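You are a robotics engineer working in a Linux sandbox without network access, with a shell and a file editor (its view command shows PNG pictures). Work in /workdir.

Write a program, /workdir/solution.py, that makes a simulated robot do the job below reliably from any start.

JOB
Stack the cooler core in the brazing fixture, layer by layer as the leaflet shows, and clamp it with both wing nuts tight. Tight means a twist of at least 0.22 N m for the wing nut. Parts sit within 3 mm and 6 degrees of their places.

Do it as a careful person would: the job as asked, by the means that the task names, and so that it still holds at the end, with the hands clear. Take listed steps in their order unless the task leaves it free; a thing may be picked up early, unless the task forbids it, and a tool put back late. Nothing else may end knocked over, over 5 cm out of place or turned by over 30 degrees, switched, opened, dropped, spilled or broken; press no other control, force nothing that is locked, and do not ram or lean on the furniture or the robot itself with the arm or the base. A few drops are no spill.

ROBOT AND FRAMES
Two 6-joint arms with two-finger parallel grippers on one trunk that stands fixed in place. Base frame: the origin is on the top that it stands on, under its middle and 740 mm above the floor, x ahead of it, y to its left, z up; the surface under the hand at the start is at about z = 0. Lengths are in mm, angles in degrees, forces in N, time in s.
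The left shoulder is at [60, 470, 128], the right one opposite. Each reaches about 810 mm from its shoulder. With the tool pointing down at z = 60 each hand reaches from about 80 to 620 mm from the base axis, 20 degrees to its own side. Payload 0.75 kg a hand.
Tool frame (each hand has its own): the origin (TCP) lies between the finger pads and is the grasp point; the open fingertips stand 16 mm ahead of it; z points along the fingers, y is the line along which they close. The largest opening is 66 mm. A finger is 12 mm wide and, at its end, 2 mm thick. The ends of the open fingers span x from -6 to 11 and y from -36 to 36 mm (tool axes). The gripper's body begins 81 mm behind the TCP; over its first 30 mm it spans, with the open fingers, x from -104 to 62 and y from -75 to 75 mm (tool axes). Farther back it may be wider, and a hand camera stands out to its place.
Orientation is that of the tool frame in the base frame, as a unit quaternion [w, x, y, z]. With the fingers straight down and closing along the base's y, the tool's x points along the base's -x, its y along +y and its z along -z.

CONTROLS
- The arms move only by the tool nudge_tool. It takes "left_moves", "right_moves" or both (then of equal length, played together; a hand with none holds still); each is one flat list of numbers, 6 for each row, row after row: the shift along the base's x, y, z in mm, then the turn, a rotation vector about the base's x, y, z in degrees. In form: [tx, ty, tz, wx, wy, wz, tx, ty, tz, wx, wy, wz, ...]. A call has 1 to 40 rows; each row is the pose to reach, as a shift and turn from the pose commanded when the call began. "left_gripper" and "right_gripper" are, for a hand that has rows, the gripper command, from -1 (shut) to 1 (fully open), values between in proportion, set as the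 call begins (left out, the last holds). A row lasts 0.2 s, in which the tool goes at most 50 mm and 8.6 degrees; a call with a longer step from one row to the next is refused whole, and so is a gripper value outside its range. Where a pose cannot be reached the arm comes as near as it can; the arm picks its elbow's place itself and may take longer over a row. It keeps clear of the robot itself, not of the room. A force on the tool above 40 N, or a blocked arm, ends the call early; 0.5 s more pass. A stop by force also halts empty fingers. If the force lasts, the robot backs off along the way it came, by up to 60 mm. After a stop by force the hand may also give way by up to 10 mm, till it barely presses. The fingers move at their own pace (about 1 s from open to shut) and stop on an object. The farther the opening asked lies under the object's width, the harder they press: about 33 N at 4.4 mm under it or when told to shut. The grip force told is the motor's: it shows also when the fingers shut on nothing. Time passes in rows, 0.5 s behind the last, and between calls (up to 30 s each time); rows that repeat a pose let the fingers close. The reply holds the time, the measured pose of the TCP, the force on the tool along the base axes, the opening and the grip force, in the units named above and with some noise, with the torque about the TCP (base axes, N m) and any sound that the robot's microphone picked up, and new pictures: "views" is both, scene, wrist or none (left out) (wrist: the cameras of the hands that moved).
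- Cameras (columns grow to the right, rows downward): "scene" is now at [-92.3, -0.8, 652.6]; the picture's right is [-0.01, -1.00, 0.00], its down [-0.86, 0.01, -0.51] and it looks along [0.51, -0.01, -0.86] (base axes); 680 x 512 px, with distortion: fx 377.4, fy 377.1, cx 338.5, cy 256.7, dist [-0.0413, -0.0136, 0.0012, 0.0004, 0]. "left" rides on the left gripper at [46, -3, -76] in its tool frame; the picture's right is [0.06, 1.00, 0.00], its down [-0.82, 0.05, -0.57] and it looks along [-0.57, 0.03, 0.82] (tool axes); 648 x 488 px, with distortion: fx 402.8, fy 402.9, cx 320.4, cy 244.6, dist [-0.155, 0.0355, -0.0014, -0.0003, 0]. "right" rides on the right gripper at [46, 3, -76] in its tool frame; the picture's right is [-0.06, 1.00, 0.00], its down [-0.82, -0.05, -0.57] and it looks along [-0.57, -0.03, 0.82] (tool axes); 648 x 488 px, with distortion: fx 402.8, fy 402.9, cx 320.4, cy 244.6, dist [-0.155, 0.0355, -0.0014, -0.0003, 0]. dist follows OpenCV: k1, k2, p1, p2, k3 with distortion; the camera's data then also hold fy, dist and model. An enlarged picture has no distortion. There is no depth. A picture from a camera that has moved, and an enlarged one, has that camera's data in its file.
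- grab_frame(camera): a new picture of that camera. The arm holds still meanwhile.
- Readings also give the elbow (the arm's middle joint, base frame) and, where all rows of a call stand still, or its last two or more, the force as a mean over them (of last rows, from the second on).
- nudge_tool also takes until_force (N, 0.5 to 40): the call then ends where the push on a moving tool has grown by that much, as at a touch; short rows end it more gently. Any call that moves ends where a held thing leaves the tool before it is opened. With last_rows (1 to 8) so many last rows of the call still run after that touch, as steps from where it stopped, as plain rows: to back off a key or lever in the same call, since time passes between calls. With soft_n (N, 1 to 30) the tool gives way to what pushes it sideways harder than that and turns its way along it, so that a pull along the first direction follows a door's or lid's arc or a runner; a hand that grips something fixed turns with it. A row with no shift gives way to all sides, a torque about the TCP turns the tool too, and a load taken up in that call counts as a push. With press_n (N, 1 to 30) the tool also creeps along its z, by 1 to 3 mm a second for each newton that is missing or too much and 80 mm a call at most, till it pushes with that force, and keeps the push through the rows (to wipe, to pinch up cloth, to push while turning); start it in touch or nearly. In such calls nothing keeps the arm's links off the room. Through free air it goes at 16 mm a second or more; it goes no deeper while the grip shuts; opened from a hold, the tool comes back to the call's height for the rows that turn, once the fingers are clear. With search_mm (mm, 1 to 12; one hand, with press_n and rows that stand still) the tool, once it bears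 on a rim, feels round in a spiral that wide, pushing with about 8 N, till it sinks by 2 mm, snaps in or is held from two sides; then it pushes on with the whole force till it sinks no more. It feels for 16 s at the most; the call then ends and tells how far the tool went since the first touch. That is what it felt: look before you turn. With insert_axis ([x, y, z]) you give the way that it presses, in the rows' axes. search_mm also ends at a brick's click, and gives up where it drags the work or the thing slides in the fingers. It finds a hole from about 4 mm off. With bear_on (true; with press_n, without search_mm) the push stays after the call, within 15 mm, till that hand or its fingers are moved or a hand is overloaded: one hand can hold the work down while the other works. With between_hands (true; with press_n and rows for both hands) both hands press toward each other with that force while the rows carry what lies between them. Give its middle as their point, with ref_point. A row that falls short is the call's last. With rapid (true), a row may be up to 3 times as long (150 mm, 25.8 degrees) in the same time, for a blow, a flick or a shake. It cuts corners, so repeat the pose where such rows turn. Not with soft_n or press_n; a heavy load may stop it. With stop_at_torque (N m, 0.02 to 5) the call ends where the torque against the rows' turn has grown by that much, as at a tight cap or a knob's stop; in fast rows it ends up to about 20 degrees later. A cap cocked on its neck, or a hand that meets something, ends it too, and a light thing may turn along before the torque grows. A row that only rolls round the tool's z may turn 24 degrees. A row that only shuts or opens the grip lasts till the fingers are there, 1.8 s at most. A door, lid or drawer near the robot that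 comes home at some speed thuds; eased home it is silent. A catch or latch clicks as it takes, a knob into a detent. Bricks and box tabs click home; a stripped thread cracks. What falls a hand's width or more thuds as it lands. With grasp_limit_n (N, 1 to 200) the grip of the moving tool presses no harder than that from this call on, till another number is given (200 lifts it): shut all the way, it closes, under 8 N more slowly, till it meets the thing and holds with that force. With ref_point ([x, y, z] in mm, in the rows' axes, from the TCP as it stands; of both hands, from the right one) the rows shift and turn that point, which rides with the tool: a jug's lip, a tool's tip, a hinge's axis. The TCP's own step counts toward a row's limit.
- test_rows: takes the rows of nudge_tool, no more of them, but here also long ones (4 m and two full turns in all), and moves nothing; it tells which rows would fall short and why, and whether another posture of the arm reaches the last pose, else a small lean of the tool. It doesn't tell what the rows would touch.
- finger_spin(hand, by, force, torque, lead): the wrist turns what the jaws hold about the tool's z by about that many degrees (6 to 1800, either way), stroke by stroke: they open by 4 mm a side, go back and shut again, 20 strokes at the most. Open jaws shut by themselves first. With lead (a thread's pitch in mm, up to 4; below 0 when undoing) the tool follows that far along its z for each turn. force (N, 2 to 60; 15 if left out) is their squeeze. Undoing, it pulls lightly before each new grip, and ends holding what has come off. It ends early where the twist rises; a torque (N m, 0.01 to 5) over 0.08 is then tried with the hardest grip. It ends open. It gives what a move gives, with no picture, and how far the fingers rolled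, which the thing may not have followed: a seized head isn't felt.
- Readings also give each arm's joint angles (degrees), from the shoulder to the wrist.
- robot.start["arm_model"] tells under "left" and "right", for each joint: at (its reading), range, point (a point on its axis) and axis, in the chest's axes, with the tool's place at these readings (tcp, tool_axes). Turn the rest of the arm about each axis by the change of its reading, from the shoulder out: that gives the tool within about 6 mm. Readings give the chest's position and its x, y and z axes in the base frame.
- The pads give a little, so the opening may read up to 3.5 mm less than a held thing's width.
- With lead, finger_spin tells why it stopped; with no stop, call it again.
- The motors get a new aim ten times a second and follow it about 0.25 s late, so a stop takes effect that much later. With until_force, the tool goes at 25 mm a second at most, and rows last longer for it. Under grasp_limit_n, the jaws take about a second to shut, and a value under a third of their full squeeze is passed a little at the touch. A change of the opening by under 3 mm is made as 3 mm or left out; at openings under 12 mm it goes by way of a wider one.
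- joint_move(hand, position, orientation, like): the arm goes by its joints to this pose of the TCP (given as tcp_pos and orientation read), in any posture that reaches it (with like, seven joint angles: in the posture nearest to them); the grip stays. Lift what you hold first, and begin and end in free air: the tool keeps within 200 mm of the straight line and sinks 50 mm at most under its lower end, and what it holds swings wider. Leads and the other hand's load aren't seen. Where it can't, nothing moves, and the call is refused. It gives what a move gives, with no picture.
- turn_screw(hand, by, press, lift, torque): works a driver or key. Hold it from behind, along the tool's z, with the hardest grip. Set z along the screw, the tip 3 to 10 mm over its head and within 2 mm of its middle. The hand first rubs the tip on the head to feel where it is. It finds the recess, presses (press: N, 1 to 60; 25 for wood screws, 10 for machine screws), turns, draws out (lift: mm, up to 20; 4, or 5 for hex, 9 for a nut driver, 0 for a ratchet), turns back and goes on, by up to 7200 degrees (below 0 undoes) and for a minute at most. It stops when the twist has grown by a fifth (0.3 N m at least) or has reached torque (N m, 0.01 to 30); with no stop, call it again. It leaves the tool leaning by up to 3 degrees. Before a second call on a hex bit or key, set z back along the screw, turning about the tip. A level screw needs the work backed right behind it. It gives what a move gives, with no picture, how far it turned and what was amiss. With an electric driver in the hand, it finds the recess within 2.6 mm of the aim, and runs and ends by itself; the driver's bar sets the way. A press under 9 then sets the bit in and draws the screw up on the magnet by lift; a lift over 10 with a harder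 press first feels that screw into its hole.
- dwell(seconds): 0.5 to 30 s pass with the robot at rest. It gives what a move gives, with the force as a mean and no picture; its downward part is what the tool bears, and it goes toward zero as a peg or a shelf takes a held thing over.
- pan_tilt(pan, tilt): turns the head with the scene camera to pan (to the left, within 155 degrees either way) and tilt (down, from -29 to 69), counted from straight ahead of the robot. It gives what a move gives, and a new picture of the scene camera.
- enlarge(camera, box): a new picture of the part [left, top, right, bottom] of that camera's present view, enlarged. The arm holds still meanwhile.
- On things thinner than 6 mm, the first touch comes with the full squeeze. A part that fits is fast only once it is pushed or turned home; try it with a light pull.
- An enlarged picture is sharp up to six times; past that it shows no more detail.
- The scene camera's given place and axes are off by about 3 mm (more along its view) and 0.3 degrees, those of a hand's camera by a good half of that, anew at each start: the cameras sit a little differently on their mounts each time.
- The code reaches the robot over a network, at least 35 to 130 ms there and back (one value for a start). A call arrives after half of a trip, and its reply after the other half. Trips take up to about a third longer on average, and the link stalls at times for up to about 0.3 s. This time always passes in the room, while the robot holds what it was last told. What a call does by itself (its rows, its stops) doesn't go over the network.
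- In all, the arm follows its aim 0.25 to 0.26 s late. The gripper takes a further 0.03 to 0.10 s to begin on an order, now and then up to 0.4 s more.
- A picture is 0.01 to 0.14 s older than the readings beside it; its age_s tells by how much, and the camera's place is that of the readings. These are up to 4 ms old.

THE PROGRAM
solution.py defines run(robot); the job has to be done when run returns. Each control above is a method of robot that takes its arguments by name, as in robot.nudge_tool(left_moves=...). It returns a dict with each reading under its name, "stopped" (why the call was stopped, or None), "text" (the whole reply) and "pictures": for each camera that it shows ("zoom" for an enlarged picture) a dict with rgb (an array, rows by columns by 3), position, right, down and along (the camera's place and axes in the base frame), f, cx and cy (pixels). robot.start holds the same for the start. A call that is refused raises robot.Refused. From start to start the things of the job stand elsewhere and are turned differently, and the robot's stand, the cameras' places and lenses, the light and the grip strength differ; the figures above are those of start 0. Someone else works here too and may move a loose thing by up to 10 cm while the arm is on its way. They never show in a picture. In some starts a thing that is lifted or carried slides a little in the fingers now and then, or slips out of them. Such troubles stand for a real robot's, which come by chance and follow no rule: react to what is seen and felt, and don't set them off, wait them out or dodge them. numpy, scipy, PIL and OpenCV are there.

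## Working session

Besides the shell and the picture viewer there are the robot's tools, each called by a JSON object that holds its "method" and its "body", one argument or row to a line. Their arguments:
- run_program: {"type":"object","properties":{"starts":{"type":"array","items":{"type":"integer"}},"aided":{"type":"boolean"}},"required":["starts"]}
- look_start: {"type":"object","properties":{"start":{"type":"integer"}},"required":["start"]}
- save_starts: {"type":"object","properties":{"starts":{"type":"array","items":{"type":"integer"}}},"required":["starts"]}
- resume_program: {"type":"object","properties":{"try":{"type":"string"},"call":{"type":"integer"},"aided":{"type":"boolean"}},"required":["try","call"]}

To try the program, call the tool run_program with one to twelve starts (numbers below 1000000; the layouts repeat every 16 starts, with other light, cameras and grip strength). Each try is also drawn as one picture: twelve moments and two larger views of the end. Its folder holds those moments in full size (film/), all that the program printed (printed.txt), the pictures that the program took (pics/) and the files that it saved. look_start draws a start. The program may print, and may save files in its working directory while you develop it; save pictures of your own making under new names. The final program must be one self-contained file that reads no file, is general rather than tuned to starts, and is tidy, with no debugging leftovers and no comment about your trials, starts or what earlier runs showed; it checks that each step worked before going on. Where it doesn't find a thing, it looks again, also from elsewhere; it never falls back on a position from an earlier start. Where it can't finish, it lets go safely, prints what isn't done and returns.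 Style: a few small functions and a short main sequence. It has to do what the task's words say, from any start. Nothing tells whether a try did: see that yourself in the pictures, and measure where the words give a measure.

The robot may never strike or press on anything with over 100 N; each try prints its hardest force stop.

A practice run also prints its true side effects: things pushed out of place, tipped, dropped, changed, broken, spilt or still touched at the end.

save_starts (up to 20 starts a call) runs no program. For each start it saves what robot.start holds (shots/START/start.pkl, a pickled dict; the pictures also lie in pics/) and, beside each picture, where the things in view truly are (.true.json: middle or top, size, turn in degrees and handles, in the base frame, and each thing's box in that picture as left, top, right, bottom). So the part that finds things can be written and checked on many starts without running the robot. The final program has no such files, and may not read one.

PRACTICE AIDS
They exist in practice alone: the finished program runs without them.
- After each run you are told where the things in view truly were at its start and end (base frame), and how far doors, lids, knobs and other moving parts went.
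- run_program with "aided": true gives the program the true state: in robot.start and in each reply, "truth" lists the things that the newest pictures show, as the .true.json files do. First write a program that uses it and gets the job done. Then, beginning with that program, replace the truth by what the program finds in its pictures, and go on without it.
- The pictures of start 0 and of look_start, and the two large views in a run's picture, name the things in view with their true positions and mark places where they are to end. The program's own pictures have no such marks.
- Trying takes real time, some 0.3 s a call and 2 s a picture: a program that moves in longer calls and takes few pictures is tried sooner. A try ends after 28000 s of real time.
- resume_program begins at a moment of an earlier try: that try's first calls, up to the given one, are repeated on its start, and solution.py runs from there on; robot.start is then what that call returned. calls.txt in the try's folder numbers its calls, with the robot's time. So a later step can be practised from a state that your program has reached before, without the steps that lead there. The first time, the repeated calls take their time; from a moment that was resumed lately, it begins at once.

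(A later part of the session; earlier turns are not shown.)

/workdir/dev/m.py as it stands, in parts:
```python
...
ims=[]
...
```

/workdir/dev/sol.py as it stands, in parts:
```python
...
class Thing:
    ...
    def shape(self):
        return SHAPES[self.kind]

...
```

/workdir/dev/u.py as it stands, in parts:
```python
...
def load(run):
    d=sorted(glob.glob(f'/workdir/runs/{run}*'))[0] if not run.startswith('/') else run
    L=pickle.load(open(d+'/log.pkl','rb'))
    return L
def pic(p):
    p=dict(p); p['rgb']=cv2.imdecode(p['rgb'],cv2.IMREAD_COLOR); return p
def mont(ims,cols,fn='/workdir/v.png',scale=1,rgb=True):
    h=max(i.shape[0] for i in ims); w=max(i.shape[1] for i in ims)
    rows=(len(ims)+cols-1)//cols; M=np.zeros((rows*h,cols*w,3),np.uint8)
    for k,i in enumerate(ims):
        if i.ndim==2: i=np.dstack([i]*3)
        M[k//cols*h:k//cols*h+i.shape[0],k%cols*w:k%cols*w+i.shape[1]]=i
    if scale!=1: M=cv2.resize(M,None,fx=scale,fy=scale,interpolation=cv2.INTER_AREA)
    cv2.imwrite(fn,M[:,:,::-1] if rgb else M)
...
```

{"method": "run_program", "body": {
  "starts": [240,241,242,243,244,245,246,247,248,249,250,251]
}}

```text
start 240: the program ran to its end; ended at 2279 s after 1120 calls; force stops 0; side effects: none; picture: runs/045_start240/film.png
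truly, at the start (base frame, mm): thick side plate middle [502.0, -165.0, 15.0], turned -90.0 degrees; short bar middle [570.0, -140.0, 5.0], turned 46.0 degrees; short bar middle [128.0, -176.0, 5.0], turned -37.0 degrees; wide fin middle [321.0, 310.0, 5.0], turned -93.0 degrees; thin parting sheet middle [417.0, -165.0, 13.0], turned -90.0 degrees; long bar middle [513.0, 241.0, 5.0], turned -87.0 degrees; long bar middle [474.0, 468.0, 5.0], turned 2.0 degrees; narrow fin middle [423.0, 344.0, 5.0], turned -109.0 degrees; thin parting sheet middle [332.0, -165.0, 13.0], turned -90.0 degrees; short bar middle [260.0, 240.0, 5.0], turned 16.0 degrees; short bar middle [414.0, 182.0, 5.0], turned -53.0 degrees; wide fin middle [119.0, 282.0, 5.0], turned -96.0 degrees; thick side plate middle [247.0, -165.0, 15.0], turned -90.0 degrees; graphite block middle [404.0, 48.0, 5.0], turned -90.0 degrees; pressure bar middle [499.0, 44.0, 5.0], turned -80.0 degrees; wing nut middle [387.0, -440.0, 10.0], turned 47.0 degrees
truly, at the end (base frame, mm): thick side plate middle [260.0, 69.0, 52.0], turned 90.0 degrees; short bar middle [260.0, 146.0, 45.0], turned 90.0 degrees; wide fin middle [261.0, 69.0, 45.0], turned 90.0 degrees; thin parting sheet middle [260.0, 70.0, 39.0], turned 90.0 degrees; long bar middle [238.0, 70.0, 33.0], turned 90.0 degrees; thin parting sheet middle [260.0, 69.0, 28.0], turned 90.0 degrees; short bar middle [261.0, 145.0, 22.0], turned 90.0 degrees; wide fin middle [260.0, 69.0, 22.0], turned 90.0 degrees; thick side plate middle [260.0, 70.0, 14.0], turned -90.0 degrees; graphite block middle [261.0, 70.0, 60.0], turned 90.0 degrees; pressure bar middle [260.0, 71.0, 70.0], turned 90.0 degrees; wing nut middle [260.0, 155.0, 85.0],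 turned -168.0 degrees; wing nut middle [260.0, -15.0, 85.0], turned 13.0 degrees; short threaded boss middle [245.0, 540.0, 12.0], turned 0.0 degrees; star knob middle [320.0, 540.0, 14.0], turned 0.0 degrees; foot plate middle [245.0, 622.0, 8.0], turned -90.0 degrees
Trouble: the thick plate slipped out of the right hand.
Trouble: the long bar slipped out of the left hand.
Trouble: the left hand met something 23 mm too early.
Trouble: the pressure bar slipped out of the left hand.
Trouble: the wing nut slipped out of the right hand.
The core is stacked and both wing nuts are tight.
calls 1121 real 1807 s

start 241: the program ran to its end; ended at 1941 s after 935 calls; force stops 0; side effects: none; picture: runs/045_start241/film.png
truly, at the start (base frame, mm): thick side plate middle [452.0, -215.0, 15.0], turned -90.0 degrees; short bar middle [378.0, -417.0, 5.0], turned 61.0 degrees; short bar middle [297.0, -396.0, 5.0], turned -128.0 degrees; wide fin middle [288.0, 302.0, 5.0], turned -83.0 degrees; thin parting sheet middle [367.0, -215.0, 13.0], turned -90.0 degrees; long bar middle [519.0, 333.0, 5.0], turned -152.0 degrees; long bar middle [438.0, 163.0, 5.0], turned -90.0 degrees; narrow fin middle [378.0, 288.0, 5.0], turned -94.0 degrees; thin parting sheet middle [282.0, -215.0, 13.0], turned -90.0 degrees; short bar middle [477.0, -94.0, 5.0], turned 65.0 degrees; short bar middle [400.0, -62.0, 5.0], turned 101.0 degrees; wide fin middle [145.0, 271.0, 5.0], turned -171.0 degrees; thick side plate middle [197.0, -215.0, 15.0], turned -90.0 degrees; graphite block middle [359.0, 52.0, 5.0], turned -80.0 degrees; pressure bar middle [505.0, 88.0, 5.0], turned 110.0 degrees; wing nut middle [431.0, -340.0, 10.0], turned 50.0 degrees
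truly, at the end (base frame, mm): thick side plate middle [210.0, 20.0, 52.0], turned 90.0 degrees; short bar middle [211.0, 96.0, 45.0], turned -90.0 degrees; wide fin middle [211.0, 19.0, 22.0], turned 90.0 degrees; thin parting sheet middle [211.0, 21.0, 39.0], turned 90.0 degrees; long bar middle [188.0, 20.0, 33.0], turned 90.0 degrees; thin parting sheet middle [210.0, 21.0, 28.0], turned 90.0 degrees; short bar middle [210.0, 96.0, 22.0], turned 90.0 degrees; wide fin middle [210.0, 19.0, 45.0], turned 90.0 degrees; thick side plate middle [210.0, 21.0, 14.0], turned 90.0 degrees; graphite block middle [211.0, 21.0, 60.0], turned 90.0 degrees; pressure bar middle [210.0, 20.0, 70.0], turned -90.0 degrees; wing nut middle [210.0, -64.0, 85.0], turned -117.0 degrees; wing nut middle [210.0, 105.0, 85.0], turned 2.0 degrees; star knob middle [270.0, 490.0, 14.0], turned 0.0 degrees; short threaded boss middle [195.0, 490.0, 12.0], turned 0.0 degrees; foot plate middle [195.0, 572.0, 8.0], turned -90.0 degrees
The core is stacked and both wing nuts are tight.
calls 936 real 1499 s

start 242: the program ran to its end; ended at 1979 s after 955 calls; force stops 0; side effects: none; picture: runs/045_start242/film.png
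truly, at the start (base frame, mm): thick side plate middle [504.0, -233.0, 15.0], turned -85.0 degrees; short bar middle [78.0, -349.0, 5.0], turned -14.0 degrees; short bar middle [286.0, -401.0, 5.0], turned 139.0 degrees; wide fin middle [323.0, 276.0, 5.0], turned 95.0 degrees; thin parting sheet middle [420.0, -241.0, 13.0], turned -85.0 degrees; long bar middle [592.0, 223.0, 5.0], turned -108.0 degrees; long bar middle [181.0, 284.0, 5.0], turned -125.0 degrees; narrow fin middle [440.0, 222.0, 5.0], turned -87.0 degrees; thin parting sheet middle [335.0, -249.0, 13.0], turned -85.0 degrees; short bar middle [339.0, 13.0, 5.0], turned 19.0 degrees; short bar middle [555.0, 58.0, 5.0], turned 111.0 degrees; wide fin middle [93.0, 117.0, 5.0], turned 9.0 degrees; thick side plate middle [250.0, -256.0, 15.0], turned -85.0 degrees; graphite block middle [436.0, -19.0, 5.0], turned -62.0 degrees; pressure bar middle [111.0, -77.0, 5.0], turned 91.0 degrees; wing nut middle [454.0, -361.0, 10.0], turned -150.0 degrees
truly, at the end (base frame, mm): thick side plate middle [260.0, -30.0, 52.0], turned 90.0 degrees; wide fin middle [260.0, -31.0, 45.0], turned -90.0 degrees; thin parting sheet middle [260.0, -30.0, 27.0], turned 90.0 degrees; long bar middle [238.0, -30.0, 33.0], turned -90.0 degrees; thin parting sheet middle [260.0, -31.0, 39.0], turned 90.0 degrees; short bar middle [259.0, 43.0, 22.0], turned 91.0 degrees; short bar middle [261.0, 45.0, 44.0], turned 90.0 degrees; wide fin middle [261.0, -32.0, 22.0], turned -90.0 degrees; thick side plate middle [260.0, -31.0, 14.0], turned 90.0 degrees; graphite block middle [260.0, -30.0, 59.0], turned -90.0 degrees; pressure bar middle [261.0, -31.0, 69.0], turned -90.0 degrees; wing nut middle [260.0, -115.0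, 85.0], turned 93.0 degrees; wing nut middle [260.0, 54.0, 84.0], turned 8.0 degrees; foot plate middle [245.0, 522.0, 8.0], turned -90.0 degrees; short threaded boss middle [245.0, 440.0, 12.0], turned 0.0 degrees; star knob middle [320.0, 440.0, 14.0], turned 0.0 degrees
Trouble: the wide fin slipped out of the left hand.
The core is stacked and both wing nuts are tight.
calls 956 real 1575 s

start 243: the program ran to its end; ended at 2125 s after 996 calls; force stops 0; side effects: none; picture: runs/045_start243/film.png
truly, at the start (base frame, mm): thick side plate middle [535.0, -147.0, 15.0], turned -82.0 degrees; short bar middle [478.0, -330.0, 5.0], turned -129.0 degrees; short bar middle [281.0, -352.0, 5.0], turned -155.0 degrees; wide fin middle [423.0, 132.0, 5.0], turned -98.0 degrees; thin parting sheet middle [451.0, -159.0, 13.0], turned -82.0 degrees; long bar middle [493.0, 300.0, 5.0], turned 95.0 degrees; long bar middle [460.0, 305.0, 5.0], turned -90.0 degrees; narrow fin middle [352.0, 362.0, 5.0], turned 35.0 degrees; thin parting sheet middle [367.0, -172.0, 13.0], turned -82.0 degrees; short bar middle [183.0, -302.0, 5.0], turned -87.0 degrees; short bar middle [381.0, -21.0, 5.0], turned -84.0 degrees; wide fin middle [106.0, 304.0, 5.0], turned 134.0 degrees; thick side plate middle [283.0, -185.0, 15.0], turned -82.0 degrees; graphite block middle [555.0, 159.0, 5.0], turned 88.0 degrees; pressure bar middle [496.0, 70.0, 5.0], turned -90.0 degrees; wing nut middle [361.0, -308.0, 10.0], turned -4.0 degrees
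truly, at the end (base frame, mm): thick side plate middle [260.0, 69.0, 52.0], turned -90.0 degrees; short bar middle [260.0, 145.0, 45.0], turned 89.0 degrees; wide fin middle [260.0, 68.0, 22.0], turned 90.0 degrees; thin parting sheet middle [261.0, 70.0, 39.0], turned 90.0 degrees; long bar middle [237.0, 74.0, 33.0], turned -90.0 degrees; thin parting sheet middle [259.0, 69.0, 28.0], turned 90.0 degrees; short bar middle [261.0, 145.0, 22.0], turned -90.0 degrees; wide fin middle [259.0, 68.0, 45.0], turned 90.0 degrees; thick side plate middle [259.0, 69.0, 14.0], turned 90.0 degrees; graphite block middle [260.0, 69.0, 60.0], turned 90.0 degrees; pressure bar middle [260.0, 69.0, 70.0], turned -90.0 degrees; wing nut middle [260.0, 154.0, 85.0], turned -170.0 degrees; wing nut middle [260.0, -15.0, 85.0], turned 67.0 degrees; short threaded boss middle [245.0, 540.0, 12.0], turned 0.0 degrees; star knob middle [320.0, 540.0, 14.0], turned 0.0 degrees; foot plate middle [245.0, 622.0, 8.0], turned -90.0 degrees
Trouble: the long bar slipped out of the left hand.
Trouble: the long bar is not where it was.
The core is stacked and both wing nuts are tight.
calls 997 real 1637 s

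start 244: the program ran to its end; ended at 1978 s after 919 calls; force stops 0; side effects: none; picture: runs/045_start244/film.png
truly, at the start (base frame, mm): thick side plate middle [395.0, -172.0, 15.0], turned -94.0 degrees; short bar middle [371.0, -355.0, 5.0], turned -47.0 degrees; short bar middle [320.0, -293.0, 5.0], turned -81.0 degrees; wide fin middle [224.0, 379.0, 5.0], turned -101.0 degrees; thin parting sheet middle [311.0, -165.0, 13.0], turned -94.0 degrees; long bar middle [607.0, 332.0, 5.0], turned -151.0 degrees; long bar middle [410.0, 204.0, 5.0], turned -2.0 degrees; narrow fin middle [406.0, 346.0, 5.0], turned 91.0 degrees; thin parting sheet middle [226.0, -159.0, 13.0], turned -94.0 degrees; short bar middle [477.0, 335.0, 5.0], turned 47.0 degrees; short bar middle [119.0, -6.0, 5.0], turned -58.0 degrees; wide fin middle [152.0, 233.0, 5.0], turned -177.0 degrees; thick side plate middle [141.0, -152.0, 15.0], turned -94.0 degrees; graphite block middle [390.0, 79.0, 5.0], turned -111.0 degrees; pressure bar middle [490.0, 39.0, 5.0], turned -87.0 degrees; wing nut middle [460.0, -324.0, 10.0], turned -68.0 degrees
truly, at the end (base frame, mm): thick side plate middle [260.0, 70.0, 52.0], turned 90.0 degrees; wide fin middle [261.0, 69.0, 45.0], turned 90.0 degrees; thin parting sheet middle [259.0, 71.0, 39.0], turned 90.0 degrees; long bar middle [238.0, 71.0, 33.0], turned -90.0 degrees; thin parting sheet middle [260.0, 70.0, 28.0], turned 90.0 degrees; short bar middle [261.0, 145.0, 22.0], turned -90.0 degrees; short bar middle [260.0, 146.0, 45.0], turned 90.0 degrees; wide fin middle [260.0, 69.0, 22.0], turned 90.0 degrees; thick side plate middle [259.0, 70.0, 14.0], turned 90.0 degrees; graphite block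 middle [260.0, 70.0, 60.0], turned 90.0 degrees; pressure bar middle [261.0, 70.0, 70.0], turned 90.0 degrees; wing nut middle [260.0, 155.0, 85.0], turned -166.0 degrees; wing nut middle [260.0, -15.0, 85.0], turned -110.0 degrees; short threaded boss middle [245.0, 540.0, 12.0], turned 0.0 degrees; star knob middle [320.0, 540.0, 14.0], turned 0.0 degrees; foot plate middle [245.0, 622.0, 8.0], turned -90.0 degrees
The core is stacked and both wing nuts are tight.
calls 920 real 1522 s

start 245: the program ran to its end; ended at 1877 s after 1077 calls; force stops 0; side effects: none; picture: runs/045_start245/film.png
truly, at the start (base frame, mm): thick side plate middle [564.0, -285.0, 15.0], turned -95.0 degrees; short bar middle [321.0, -383.0, 5.0], turned 76.0 degrees; short bar middle [79.0, -344.0, 5.0], turned -161.0 degrees; wide fin middle [311.0, 142.0, 5.0], turned -170.0 degrees; thin parting sheet middle [479.0, -278.0, 13.0], turned -95.0 degrees; long bar middle [572.0, 230.0, 5.0], turned -116.0 degrees; long bar middle [455.0, 229.0, 5.0], turned -106.0 degrees; narrow fin middle [380.0, 284.0, 5.0], turned -78.0 degrees; thin parting sheet middle [395.0, -270.0, 13.0], turned -95.0 degrees; short bar middle [106.0, 118.0, 5.0], turned 52.0 degrees; short bar middle [156.0, -85.0, 5.0], turned 54.0 degrees; wide fin middle [133.0, 301.0, 5.0], turned 18.0 degrees; thick side plate middle [310.0, -263.0, 15.0], turned -95.0 degrees; graphite block middle [389.0, -29.0, 5.0], turned -85.0 degrees; pressure bar middle [507.0, -60.0, 5.0], turned -97.0 degrees; wing nut middle [224.0, -350.0, 10.0], turned -117.0 degrees
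truly, at the end (base frame, mm): thick side plate middle [260.0, -30.0, 52.0], turned -90.0 degrees; short bar middle [260.0, 45.0, 45.0], turned 90.0 degrees; wide fin middle [261.0, -31.0, 22.0], turned 90.0 degrees; thin parting sheet middle [260.0, -30.0, 39.0], turned 90.0 degrees; long bar middle [237.0, -30.0, 33.0], turned 90.0 degrees; thin parting sheet middle [260.0, -29.0, 28.0], turned 90.0 degrees; short bar middle [258.0, 45.0, 22.0], turned 89.0 degrees; wide fin middle [261.0, -31.0, 45.0], turned 90.0 degrees; thick side plate middle [261.0, -29.0, 14.0], turned 90.0 degrees; graphite block middle [259.0, -30.0, 60.0], turned 90.0 degrees; pressure bar middle [261.0, -29.0, 70.0], turned -90.0 degrees; wing nut middle [260.0, 55.0, 85.0], turned -172.0 degrees; wing nut middle [260.0, -114.0, 85.0], turned -107.0 degrees; foot plate middle [245.0, 522.0, 8.0], turned -90.0 degrees; short threaded boss middle [245.0, 440.0, 12.0], turned 0.0 degrees; star knob middle [320.0, 440.0, 14.0], turned 0.0 degrees
Trouble: the narrow fin is not where it was.
The core is stacked and both wing nuts are tight.
calls 1078 real 1510 s

start 246: the program ran to its end; ended at 2356 s after 1821 calls; force stops 0; side effects: none; picture: runs/045_start246/film.png
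truly, at the start (base frame, mm): thick side plate middle [510.0, -206.0, 15.0], turned -92.0 degrees; short bar middle [523.0, 34.0, 5.0], turned -99.0 degrees; short bar middle [458.0, 39.0, 5.0], turned -176.0 degrees; wide fin middle [310.0, 337.0, 5.0], turned -78.0 degrees; thin parting sheet middle [425.0, -203.0, 13.0], turned -92.0 degrees; long bar middle [460.0, 278.0, 5.0], turned -87.0 degrees; long bar middle [550.0, 178.0, 5.0], turned 85.0 degrees; narrow fin middle [397.0, 341.0, 5.0], turned -87.0 degrees; thin parting sheet middle [340.0, -200.0, 13.0], turned -92.0 degrees; short bar middle [163.0, 253.0, 5.0], turned 60.0 degrees; short bar middle [169.0, 68.0, 5.0], turned 9.0 degrees; wide fin middle [205.0, 420.0, 5.0], turned 72.0 degrees; thick side plate middle [255.0, -197.0, 15.0], turned -92.0 degrees; graphite block middle [417.0, 121.0, 5.0], turned 2.0 degrees; pressure bar middle [604.0, 197.0, 5.0], turned 92.0 degrees; wing nut middle [248.0, -330.0, 10.0], turned -178.0 degrees
truly, at the end (base frame, mm): thick side plate middle [259.0, 69.0, 52.0], turned 90.0 degrees; short bar middle [258.0, 145.0, 45.0], turned -90.0 degrees; wide fin middle [260.0, 69.0, 22.0], turned 90.0 degrees; thin parting sheet middle [261.0, 71.0, 39.0], turned -90.0 degrees; long bar middle [282.0, 69.0, 33.0], turned 90.0 degrees; long bar middle [238.0, 68.0, 33.0], turned -90.0 degrees; narrow fin middle [261.0, 70.0, 33.0], turned 90.0 degrees; thin parting sheet middle [259.0, 70.0, 28.0], turned 90.0 degrees; short bar middle [262.0, 146.0, 22.0], turned -90.0 degrees; wide fin middle [261.0, 70.0, 45.0], turned -90.0 degrees; thick side plate middle [261.0, 71.0, 14.0], turned 90.0 degrees; graphite block middle [260.0, 70.0, 60.0], turned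 -90.0 degrees; pressure bar middle [259.0, 70.0, 70.0], turned -90.0 degrees; wing nut middle [260.0, -15.0, 85.0], turned 68.0 degrees; wing nut middle [260.0, 155.0, 85.0], turned 68.0 degrees; short threaded boss middle [245.0, 540.0, 12.0], turned 0.0 degrees
Trouble: the right hand met something 7 mm too early.
Trouble: the short bar does not lie in its place.
Trouble: the short bar does not lie in its place.
The core is stacked and both wing nuts are tight.
calls 1822 real 1895 s

start 247: the program ran to its end; ended at 2019 s after 952 calls; force stops 0; side effects: none; picture: runs/045_start247/film.png
truly, at the start (base frame, mm): thick side plate middle [436.0, -130.0, 15.0], turned -83.0 degrees; short bar middle [284.0, -291.0, 5.0], turned 142.0 degrees; short bar middle [323.0, -364.0, 5.0], turned -121.0 degrees; wide fin middle [322.0, 294.0, 5.0], turned -98.0 degrees; thin parting sheet middle [352.0, -139.0, 13.0], turned -83.0 degrees; long bar middle [529.0, 326.0, 5.0], turned 120.0 degrees; long bar middle [446.0, 318.0, 5.0], turned 92.0 degrees; narrow fin middle [400.0, 296.0, 5.0], turned -88.0 degrees; thin parting sheet middle [268.0, -149.0, 13.0], turned -83.0 degrees; short bar middle [429.0, -2.0, 5.0], turned 88.0 degrees; short bar middle [547.0, 211.0, 5.0], turned 2.0 degrees; wide fin middle [160.0, 264.0, 5.0], turned -3.0 degrees; thick side plate middle [183.0, -159.0, 15.0], turned -83.0 degrees; graphite block middle [377.0, 108.0, 5.0], turned -103.0 degrees; pressure bar middle [487.0, 91.0, 5.0], turned -89.0 degrees; wing nut middle [559.0, -355.0, 10.0], turned 47.0 degrees
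truly, at the end (base frame, mm): thick side plate middle [260.0, 71.0, 52.0], turned 90.0 degrees; short bar middle [261.0, 146.0, 45.0], turned -90.0 degrees; wide fin middle [261.0, 69.0, 22.0], turned 90.0 degrees; thin parting sheet middle [260.0, 71.0, 39.0], turned 89.0 degrees; long bar middle [238.0, 70.0, 33.0], turned -90.0 degrees; long bar middle [282.0, 69.0, 33.0], turned -90.0 degrees; narrow fin middle [261.0, 70.0, 33.0], turned 90.0 degrees; thin parting sheet middle [261.0, 70.0, 28.0], turned 90.0 degrees; short bar middle [261.0, 146.0, 22.0], turned 90.0 degrees; wide fin middle [260.0, 69.0, 45.0], turned 90.0 degrees; thick side plate middle [259.0, 70.0, 14.0], turned 90.0 degrees; graphite block middle [260.0, 70.0, 60.0], turned 90.0 degrees; pressure bar middle [260.0, 70.0, 70.0], turned -90.0 degrees; wing nut middle [260.0, -14.0, 85.0], turned -159.0 degrees; wing nut middle [260.0, 155.0, 85.0], turned 66.0 degrees; short threaded boss middle [245.0, 540.0, 12.0], turned 0.0 degrees
Trouble: the narrow fin slipped out of the left hand.
The core is stacked and both wing nuts are tight.
calls 953 real 1520 s

start 248: the program ran to its end; ended at 2340 s after 1149 calls; force stops 0; side effects: none; picture: runs/045_start248/film.png
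truly, at the start (base frame, mm): thick side plate middle [487.0, -229.0, 15.0], turned -92.0 degrees; short bar middle [482.0, -388.0, 5.0], turned -148.0 degrees; short bar middle [434.0, -110.0, 5.0], turned 81.0 degrees; wide fin middle [315.0, 281.0, 5.0], turned -73.0 degrees; thin parting sheet middle [402.0, -226.0, 13.0], turned -92.0 degrees; long bar middle [556.0, 219.0, 5.0], turned 117.0 degrees; long bar middle [457.0, 337.0, 5.0], turned 82.0 degrees; narrow fin middle [407.0, 281.0, 5.0], turned -91.0 degrees; thin parting sheet middle [317.0, -224.0, 13.0], turned -92.0 degrees; short bar middle [441.0, 161.0, 5.0], turned -134.0 degrees; short bar middle [272.0, 179.0, 5.0], turned -108.0 degrees; wide fin middle [184.0, 280.0, 5.0], turned 83.0 degrees; thick side plate middle [232.0, -221.0, 15.0], turned -92.0 degrees; graphite block middle [380.0, 39.0, 5.0], turned -104.0 degrees; pressure bar middle [549.0, -18.0, 5.0], turned -122.0 degrees; wing nut middle [224.0, -364.0, 10.0], turned -129.0 degrees
truly, at the end (base frame, mm): thick side plate middle [259.0, 21.0, 52.0], turned -90.0 degrees; wide fin middle [260.0, 20.0, 45.0], turned 90.0 degrees; thin parting sheet middle [259.0, 20.0, 39.0], turned 90.0 degrees; long bar middle [237.0, 20.0, 33.0], turned -90.0 degrees; thin parting sheet middle [259.0, 21.0, 28.0], turned 90.0 degrees; short bar middle [259.0, 96.0, 45.0], turned 90.0 degrees; short bar middle [259.0, 96.0, 22.0], turned -90.0 degrees; wide fin middle [259.0, 20.0, 22.0], turned -90.0 degrees; thick side plate middle [260.0, 21.0, 14.0], turned 90.0 degrees; graphite block middle [259.0, 21.0, 60.0], turned 90.0 degrees; pressure bar middle [259.0, 21.0, 70.0], turned -90.0 degrees; wing nut middle [260.0, -64.0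, 85.0], turned 19.0 degrees; wing nut middle [259.0, 105.0, 85.0], turned -171.0 degrees; short threaded boss middle [245.0, 490.0, 12.0], turned 0.0 degrees; star knob middle [320.0, 490.0, 14.0], turned 0.0 degrees; foot plate middle [245.0, 572.0, 8.0], turned -90.0 degrees
Trouble: the thin sheet slipped out of the right hand.
Trouble: the thick plate does not lie in its place.
Trouble: the left hand met something 9 mm too early.
The core is stacked and both wing nuts are tight.
calls 1150 real 1835 s

start 249: the program ran to its end; ended at 1904 s after 888 calls; force stops 0; side effects: none; picture: runs/045_start249/film.png
truly, at the start (base frame, mm): thick side plate middle [502.0, -165.0, 15.0], turned -90.0 degrees; short bar middle [370.0, -323.0, 5.0], turned -151.0 degrees; short bar middle [112.0, -254.0, 5.0], turned 74.0 degrees; wide fin middle [294.0, 353.0, 5.0], turned -100.0 degrees; thin parting sheet middle [417.0, -165.0, 13.0], turned -90.0 degrees; long bar middle [531.0, 308.0, 5.0], turned 85.0 degrees; long bar middle [411.0, 198.0, 5.0], turned 179.0 degrees; narrow fin middle [407.0, 337.0, 5.0], turned -80.0 degrees; thin parting sheet middle [332.0, -165.0, 13.0], turned -90.0 degrees; short bar middle [396.0, -53.0, 5.0], turned 151.0 degrees; short bar middle [141.0, 202.0, 5.0], turned -82.0 degrees; wide fin middle [66.0, 301.0, 5.0], turned -68.0 degrees; thick side plate middle [247.0, -165.0, 15.0], turned -90.0 degrees; graphite block middle [406.0, 91.0, 5.0], turned -98.0 degrees; pressure bar middle [540.0, 60.0, 5.0], turned 72.0 degrees; wing nut middle [305.0, -392.0, 10.0], turned -2.0 degrees
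truly, at the end (base frame, mm): thick side plate middle [260.0, 71.0, 52.0], turned 90.0 degrees; short bar middle [260.0, 146.0, 45.0], turned 90.0 degrees; wide fin middle [261.0, 70.0, 22.0], turned 90.0 degrees; thin parting sheet middle [261.0, 71.0, 39.0], turned 90.0 degrees; long bar middle [239.0, 70.0, 33.0], turned -90.0 degrees; long bar middle [283.0, 70.0, 33.0], turned 90.0 degrees; narrow fin middle [261.0, 69.0, 33.0], turned 90.0 degrees; thin parting sheet middle [260.0, 71.0, 28.0], turned 90.0 degrees; short bar middle [261.0, 145.0, 22.0], turned -90.0 degrees; wide fin middle [261.0, 69.0, 45.0], turned -90.0 degrees; thick side plate middle [261.0, 71.0, 14.0], turned 90.0 degrees; graphite block middle [260.0, 71.0, 60.0], turned 90.0 degrees; pressure bar middle [259.0, 70.0, 70.0], turned 90.0 degrees; wing nut middle [260.0, -15.0, 85.0], turned -109.0 degrees; wing nut middle [260.0, 155.0, 85.0], turned 72.0 degrees; short threaded boss middle [245.0, 540.0, 12.0], turned 0.0 degrees
The core is stacked and both wing nuts are tight.
calls 889 real 1425 s

start 250: the program ran to its end; ended at 2033 s after 1027 calls; force stops 0; side effects: none; picture: runs/045_start250/film.png
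truly, at the start (base frame, mm): thick side plate middle [391.0, -152.0, 15.0], turned -92.0 degrees; short bar middle [155.0, -358.0, 5.0], turned 15.0 degrees; short bar middle [399.0, -284.0, 5.0], turned -165.0 degrees; wide fin middle [316.0, 278.0, 5.0], turned -104.0 degrees; thin parting sheet middle [306.0, -149.0, 13.0], turned -92.0 degrees; long bar middle [541.0, 395.0, 5.0], turned -69.0 degrees; long bar middle [457.0, 334.0, 5.0], turned -99.0 degrees; narrow fin middle [400.0, 299.0, 5.0], turned -87.0 degrees; thin parting sheet middle [221.0, -145.0, 13.0], turned -92.0 degrees; short bar middle [122.0, 61.0, 5.0], turned -168.0 degrees; short bar middle [335.0, 51.0, 5.0], turned 172.0 degrees; wide fin middle [116.0, 239.0, 5.0], turned 90.0 degrees; thick side plate middle [136.0, -142.0, 15.0], turned -92.0 degrees; graphite block middle [468.0, 72.0, 5.0], turned -98.0 degrees; pressure bar middle [573.0, 118.0, 5.0], turned -107.0 degrees; wing nut middle [474.0, -243.0, 10.0], turned 26.0 degrees
truly, at the end (base frame, mm): thick side plate middle [260.0, 70.0, 14.0], turned 90.0 degrees; short bar middle [259.0, 145.0, 44.0], turned -90.0 degrees; wide fin middle [261.0, 69.0, 44.0], turned 90.0 degrees; thin parting sheet middle [260.0, 71.0, 39.0], turned 90.0 degrees; long bar middle [238.0, 74.0, 33.0], turned 90.0 degrees; long bar middle [283.0, 70.0, 33.0], turned 90.0 degrees; narrow fin middle [261.0, 69.0, 33.0], turned 90.0 degrees; thin parting sheet middle [260.0, 70.0, 27.0], turned 90.0 degrees; short bar middle [259.0, 144.0, 21.0], turned 90.0 degrees; short bar middle [260.0, -6.0, 44.0], turned 90.0 degrees; wide fin middle [261.0, 69.0, 21.0], turned -90.0 degrees; thick side plate middle [259.0, 70.0, 52.0], turned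 90.0 degrees; graphite block middle [259.0, 70.0, 59.0], turned 90.0 degrees; pressure bar middle [260.0, 70.0, 69.0], turned -90.0 degrees; wing nut middle [260.0, 155.0, 84.0], turned 68.0 degrees; wing nut middle [260.0, -15.0, 84.0], turned 137.0 degrees
The core is stacked and both wing nuts are tight.
calls 1028 real 1559 s

start 251: the program ran to its end; ended at 2082 s after 1032 calls; force stops 0; side effects: none; picture: runs/045_start251/film.png
truly, at the start (base frame, mm): thick side plate middle [354.0, -220.0, 15.0], turned -86.0 degrees; short bar middle [359.0, -371.0, 5.0], turned 180.0 degrees; short bar middle [559.0, -326.0, 5.0], turned -86.0 degrees; wide fin middle [285.0, 252.0, 5.0], turned -87.0 degrees; thin parting sheet middle [269.0, -225.0, 13.0], turned -86.0 degrees; long bar middle [562.0, 333.0, 5.0], turned 157.0 degrees; long bar middle [538.0, 132.0, 5.0], turned 113.0 degrees; narrow fin middle [374.0, 231.0, 5.0], turned -94.0 degrees; thin parting sheet middle [184.0, -231.0, 13.0], turned -86.0 degrees; short bar middle [200.0, 191.0, 5.0], turned 147.0 degrees; short bar middle [300.0, -7.0, 5.0], turned 144.0 degrees; wide fin middle [56.0, 289.0, 5.0], turned 174.0 degrees; thick side plate middle [99.0, -237.0, 15.0], turned -86.0 degrees; graphite block middle [373.0, 20.0, 5.0], turned -90.0 degrees; pressure bar middle [444.0, 94.0, 5.0], turned -83.0 degrees; wing nut middle [193.0, -382.0, 10.0], turned 163.0 degrees
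truly, at the end (base frame, mm): thick side plate middle [209.0, 20.0, 52.0], turned 90.0 degrees; short bar middle [209.0, 95.0, 45.0], turned 90.0 degrees; wide fin middle [211.0, 20.0, 22.0], turned 90.0 degrees; thin parting sheet middle [209.0, 21.0, 39.0], turned 90.0 degrees; long bar middle [233.0, 20.0, 33.0], turned 90.0 degrees; long bar middle [188.0, 22.0, 33.0], turned -90.0 degrees; narrow fin middle [211.0, 20.0, 33.0], turned 90.0 degrees; thin parting sheet middle [209.0, 21.0, 28.0], turned 89.0 degrees; short bar middle [210.0, 95.0, 22.0], turned 90.0 degrees; wide fin middle [210.0, 20.0, 45.0], turned 90.0 degrees; thick side plate middle [209.0, 21.0, 14.0], turned 90.0 degrees; graphite block middle [210.0, 20.0, 60.0], turned 90.0 degrees; pressure bar middle [209.0, 21.0, 70.0], turned 90.0 degrees; wing nut middle [210.0, 105.0, 85.0], turned 72.0 degrees; wing nut middle [210.0, -64.0, 85.0], turned -109.0 degrees; star knob middle [270.0, 490.0, 14.0], turned 0.0 degrees
Trouble: the thin sheet does not come to rest over its place.
The core is stacked and both wing nuts are tight.
calls 1033 real 1562 s
```

```bash
cd /workdir/runs; for r in 045_start243 045_start250; do echo $r; awk '/== narrow fin/{f=1} f&&/== thin sheet/{exit} f' $r/trace.txt | cut -c1-150; done
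```

```text
045_start243
== narrow fin @361 t735
 take left narrow fin [350.9 362.3   0. ] yaw 35 hold [0. 0. 3.] lean 0 cost 0.0  to [252.1  71.5  32.4] @361 t735
  fit 83 @363 take_bearings q 0.99/49 s 0.95 x [ 0.  -0.1  0.   0.   0.   0. ]
  lower z33 [-0.1  0.9 -0.3  0.2  0.2  0.1] @364
  fin 84 @365 look_at/hand narrow fin True [4.5 0.7 0.  0.  0.  0.5]
  lower z33 [-0.5  1.1 -0.4  0.2  0.2 -0.2] @366
  fin 85 @367 look_at/hand narrow fin True [0.  0.  0.  0.  0.  0.5]
  top 10.0
  lower z3 [-0.5  0.8  0.3  0.1  0.2  0. ] @369
  trim z3 [-0.3  0.7  0.1  0.   0.1 -0.1] @370
 took gap 31.9 force 11.9 @371 t752
  trim z102 [ 0.3 -0.7 -0.4 -0.5  0.3 -0. ] @381
  fin 86 @382 check_aim/head narrow fin True [-2.6 -0.  -0.   0.   0.   0. ]
  trim z102 [-0.   0.2 -0.  -0.9  0.3 -0. ] @383
  fin 87 @384 check_aim/head narrow fin True [0. 0. 0. 0. 0. 0.]
  trim z102 [-0.   0.2 -0.  -0.9  0.3 -0. ] @384
  lower z32 [-0.1  0.3 -0.9 -0.1  0.1  0.2] @385
  fin 88 @395 stack_part/head narrow fin True [-0.6  0.6  0.   0.   0.   0. ]
== long bar @395 t798
  lower z54 [-0.1 -0.2 -2.  -0.   0.1 -0.1] @398
  lower z34 [ 0.1 -0.1  0.5 -0.1  0.  -0.3] @399
  lower z34 [ 0.4 -0.4  0.7 -0.1 -0.1 -0.3] @400
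  lower z34 [-2.9 -0.8  1.4 -0.   0.3 -0.6] @401
  lower z36 [ 1.3 -0.9  0.2 -0.5  0.1  0. ] @402
 take left long bar [493.5 301.8   0. ] yaw 95 hold [0.  0.  4.5] lean 0 cost 0.0  to [238.4  71.5  32.4] @405 t825
  fit 89 @409 take_bearings q 1.00/63 s 0.46 x [-0.1 -0.  -0.   0.  -0.  -0. ]
  lower z34 [-0.2  0.6 -0.5 -0.1  0.3  0.3] @410
  fit 90 @411 look_at/hand long bar q 1.00/108 s 0.91 x [ 1.7  0.4 -0.3 -0.  -0.  -0. ]
  top 9.7
  lower z4 [ 1.1 -0.1 -1.  -0.  -0.   0.2] @413
  trim z4 [ 0.2 -0.  -0.6 -0.   0.2  0.3] @415
 took gap 9.0 force 25.8 @416 t848
  fit 91 @423 check_grip/hand long bar q 0.95/116 s 0.91 x [ 1.2  0.3 -0.2 -0.   0.3 -0.4]
  fit 92 @423 check_grip/hand long bar q 1.00/114 s 0.93 x [ 2.1  0.1 -0.5 -0.   0.5 -0.1]
  trim z103 [-0.2 -0.2  0.3  0.  -0.1  0.1] @424
  fit 93 @425 check_grip/hand long bar q 0.96/114 s 0.92 x [ 1.2  0.   0.6 -0.   0.9  0. ]
  fit 94 @426 check_aim/head long bar q 0.91/114 s 0.58 x [-1.2 -0.1 -1.  -0.  -1.7  0.1]
  trim z103 [ 0.   0.2  0.3 -0.8 -0.   0.2] @426
  lower z49 [-0.9  1.8 -0.1  0.2  0.3  0.1] @427
  trim z49 [ 0.  -0.1  0.3 -0.2  0.1  0.1] @429
  lower z46 [ 0.7  0.2 -0.3  0.1  0.   0.1] @430
  lower z38 [ 0.1  0.2  0.4 -0.1 -0.   0.1] @431
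  trim z38 [ 0.1  0.2  0.4 -0.1 -0.   0.1] @431
  fit 95 @441 stack_part/head long bar q 0.95/186 s 0.59 x [ 0.8 -0.3 -0.1  0.3 -0.1  0.2]
045_start250
== narrow fin @317 t568
 take left narrow fin [398.7 302.7   0. ] yaw 93 hold [0. 0. 3.] lean 0 cost 0.0  to [251.1  72.6  32.3] @317 t568
  fit 75 @320 take_bearings q 0.99/32 s 0.94 x [ 0.   0.   0.1 -0.   0.  -0. ]
  lower z33 [-0.4 -0.2 -0.   0.   0.1 -0.2] @321
  fin 76 @322 look_at/hand narrow fin True [1.  0.3 0.  0.  0.  0. ]
  top 10.0
  lower z3 [-0.7 -0.6  0.7  0.2  0.1 -0.1] @324
  trim z4 [-0.7 -0.6 -0.   0.2  0.1 -0.1] @324
 took gap 31.9 force 10.3 @325 t584
  trim z102 [-0.3  0.3 -0.2  0.1 -0.1 -0. ] @333
  fin 77 @334 check_aim/head narrow fin True [-0.6  0.6  0.   0.   0.   0. ]
  trim z102 [ 0.3  0.9  0.1  0.  -0.2 -0.1] @338
  lower z33 [-0.3  1.1 -0.1  0.   0.  -0.1] @339
  fin 78 @349 stack_part/head narrow fin True [-1.  -0.3 -0.   0.   0.   0. ]
== long bar @349 t631
  lower z54 [ 0.7  0.5  0.6 -0.  -0.1 -0.1] @352
  lower z34 [ 1.   0.2  0.9 -0.1 -0.2  0.1] @353
  lower z34 [ 0.9  0.5  1.3 -0.1  0.2 -0.1] @354
  lower z34 [-1.1 -0.3  1.6 -0.2  0.  -0.1] @355
  lower z36 [ 0.5 -1.2 -0.5 -0.   0.  -0.1] @356
 take left long bar [539.5 398.8   0. ] yaw 111 hold [0.  0.  4.5] lean 0 cost 0.0  to [237.4  72.5  32.3] @359 t658
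  fit 79 @363 take_bearings q 1.00/39 s 0.36 x [-0.2 -0.  -0.   0.  -0.  -0. ]
  lower z34 [-0.2  1.   0.6 -0.1 -0.1  0. ] @364
  fit 80 @365 look_at/hand long bar q 1.00/104 s 0.92 x [ 1.1  0.3 -0.7 -0.   0.   0.1]
  top 9.3
  lower z4 [ 1.1 -0.   0.9 -0.2 -0.2  0.3] @367
  trim z5 [ 0.7  0.1  0.4 -0.2 -0.1  0.3] @370
 took gap 8.7 force 32.4 @371 t683
  fit 81 @378 check_grip/hand long bar q 0.97/108 s 0.93 x [ 1.8  0.1 -2.8 -0.  -0.9 -0.1]
  trim z107 [-0.1 -0.4  0.7 -0.1  0.3 -0.1] @382
  fit 82 @383 check_grip/hand long bar q 1.00/107 s 0.94 x [ 0.8  0.  -0.8 -0.  -0.1  0. ]
  fit 83 @384 check_aim/head long bar q 0.92/117 s 0.49 x [-0.2  1.4  2.3 -0.1  1.  -0. ]
  trim z106 [ 0.4 -0.2 -0.8 -0.1  0.1 -0.2] @386
  lower z51 [ 0.5  1.1  0.8  0.1 -0.  -0.1] @388
  trim z51 [ 0.9  0.2 -1.   0.1  0.  -0.1] @391
  lower z48 [ 2.2  0.3  1.   0.  -0.2 -0.1] @392
  lower z38 [ 1.9  0.6  0.2 -0.  -0.3 -0.2] @393
  trim z38 [ 1.8  0.9  1.  -0.1  0.2 -0.1] @396
  fit 84 @406 stack_part/head long bar q 0.96/188 s 0.58 x [ 0.5 -0.4  0.  -0.5 -0.   0. ]
```

```bash
cd /workdir/dev; cat m.py; cat d.py; grep -n "==\|stack_part/head" ../runs/045_start243/trace.txt | cut -c1-120 | sed -n 12,50p
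```

```text
import sys,glob
from u import *
d=sorted(glob.glob('/workdir/runs/%s*'%sys.argv[1]))[0]
ims=[]
for a in sys.argv[2:]:
    if a[0]=='p':
        f=glob.glob(d+'/pics/%03d_*.png'%int(a[1:]))[0]; im=cv2.imread(f); ims.append(cv2.resize(np.clip(255*(im/255)**.7,0,255).astype(np.uint8),(648,488)))
    else: ims.append(cv2.imread(d+'/fit%03d.jpg'%int(a)))
mont(ims,min(len(ims),2 if len(ims)<5 else 3),rgb=False,scale=1 if len(ims)<5 else .75)
import numpy as np, cv2, pickle, glob, sys, time
from u import load,pic,mont,plot
from sol import *
import sol
def draw(view,scene,x,scale=1,spacing=5,box=None):
    im=view.image.copy(); im[view.open==0]*=(1,.7,.7); im=np.clip(im*min(2.0,max(1,110/im.mean())),0,255).astype(np.uint8)
    im=cv2.resize(im,None,fx=scale,fy=scale,interpolation=cv2.INTER_CUBIC)
    p,n,_,o=expected_edges(view,scene,x,spacing)
    if len(p):
        e,c=view.nearest_edges(p,n,2)
        for u,ee,cc in zip(p,e,c): cv2.circle(im,tuple(np.round(((u+.5)*scale-.5)*16).astype(int)),11,(0,255,0) if abs(ee)<1.2 and cc>.4 else (255,0,0),-1,cv2.LINE_AA,4)
    if box is not None: im=im[int(box[1]*scale):int(box[3]*scale),int(box[0]*scale):int(box[2]*scale)]
    return im
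def tiles(i):
    L=load('00%d_start%d'%(4 if i<8 else 5,i))
    return [View(pic(r['pictures']['zoom'])) for n,k,r,c in L if n=='enlarge'],[r['truth'] for n,k,r,c in L if n=='pan_tilt'][0]
NAMES={'thick side plate':'thick plate','thin parting sheet':'thin sheet'}
def true_things(tr):
    out=[]
    for t in tr:
        k=NAMES.get(t['name'],t['name'])
        if k in SIZES: out.append(Thing(k,flat(*t['centre'][:2],t['foot_top_z'][0],t['yaw']+(90 if k=='wing nut' else 0))))
    return out
class Fake:
    def test_rows(s,**k): return {'text':'body'}
    def __init__(s,L): s.start=dict(L[0][2]); s.start['pictures']={k:pic(v) for k,v in s.start['pictures'].items()}
def trace(L,hand):
    """(index, name, time, aim, joints, reply, kwargs) for each move of a hand"""
    a=Arm(Fake(L),hand); cmd=a.chain.pose(a.joints); out=[]; aim=a.joints
    for i,(n,k,r,_) in enumerate(L):
        if 'refused' in r or hand+'_tcp_pos' not in r: continue
        if n=='joint_move' and k['hand']==hand: cmd=frame(k['position']); cmd[:3,:3]=Rotation.from_quat(np.roll(k['orientation'],-1)).as_matrix()
        elif hand+'_moves' in k:
            row=np.array(k[hand+'_moves'][-6:]); c=frame(turn=row[3:])@cmd; c[:3,3]=cmd[:3,3]+row[:3]; cmd=c
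        elif n!='dwell': continue
        a.read(r); aim=a.chain.solve(cmd,a.joints); out.append((i,n,r['time'],aim,a.joints,r,k))
    return out
136:  fit 68 @259 stack_part/head thin sheet q 1.00/215 s 1.00 x [ 0.4 -0.2  0.3 -1.   0.3  0.1]
137:== long bar @259 t531
153:== long bar @293 t601
164:== long bar @323 t664
183:  fit 82 @361 stack_part/head long bar q 0.88/195 s 0.87 x [ 0.3  0.7  0.4 -0.   0.2 -0. ]
184:== narrow fin @361 t735
201:  fin 88 @395 stack_part/head narrow fin True [-0.6  0.6  0.   0.   0.   0. ]
202:== long bar @395 t798
227:  fit 95 @441 stack_part/head long bar q 0.95/186 s 0.59 x [ 0.8 -0.3 -0.1  0.3 -0.1  0.2]
228:== thin sheet @441 t896
244:  fit 102 @478 stack_part/head thin sheet q 1.00/218 s 0.97 x [-0.7  0.3  0.8 -0.2 -0.1 -0.1]
245:== short bar @478 t967
261:  fit 108 @515 stack_part/head short bar q 1.00/61 s 0.96 x [-0.9 -0.4 -0.1  0.1  0.  -0.1]
262:== wide fin @515 t1035
278:  fin 113 @547 stack_part/head wide fin True [-0.4 -0.8  0.   0.   0.   0. ]
279:== short bar @547 t1094
309:  fit 121 @606 stack_part/head short bar q 0.99/84 s 0.98 x [-0.6  0.2  0.1  0.2 -0.3 -0.3]
310:== thick plate @606 t1214
328:  fit 127 @640 stack_part/head thick plate q 1.00/227 s 0.99 x [ 0.5  0.2 -0.1 -1.7 -0.2  0. ]
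329:== graphite block @640 t1277
347:  fit 133 @673 stack_part/head graphite block q 0.99/237 s 0.93 x [ 0.2  0.   0.  -0.  -0.1 -0. ]
348:== pressure bar @673 t1342
376:  fit 141 @729 stack_part/head pressure bar q 0.99/218 s 0.99 x [ 0.2  0.2 -1.1 -0.6 -0.2 -0.1]
378:== nut @732 t1457
397:== nut @766 t1514
426:== tighten @819 t1622
466:== tighten @872 t1796
512:== tighten @941 t2005
534:== tighten @967 t2065
```

```bash
cd /workdir/dev; cat > e45.py <<'EOF'
from d import *
run=sys.argv[1]; L=load(run); ims=[]
for c in map(int,sys.argv[2:]):
    i=max(i for i in range(c+1) if L[i][0]=='enlarge')
    im=pic(L[i][2]['pictures']['zoom'])['rgb']; im=np.clip(255*(im/255)**.7,0,255).astype(np.uint8)
    h,w=im.shape[:2]; ims.append(cv2.resize(im[int(h*.25):int(h*.8),int(w*.08):int(w*.92)],(800,400)))
mont(ims,2)
EOF
python3 e45.py 045_start243 395 441 478 515 606 729; python3 m.py 045_start243 95; cp /workdir/v.png /workdir/v2.png;python3 e45.py 045_start243 395 441 478 515 606 729
```

```text
(no output)
```

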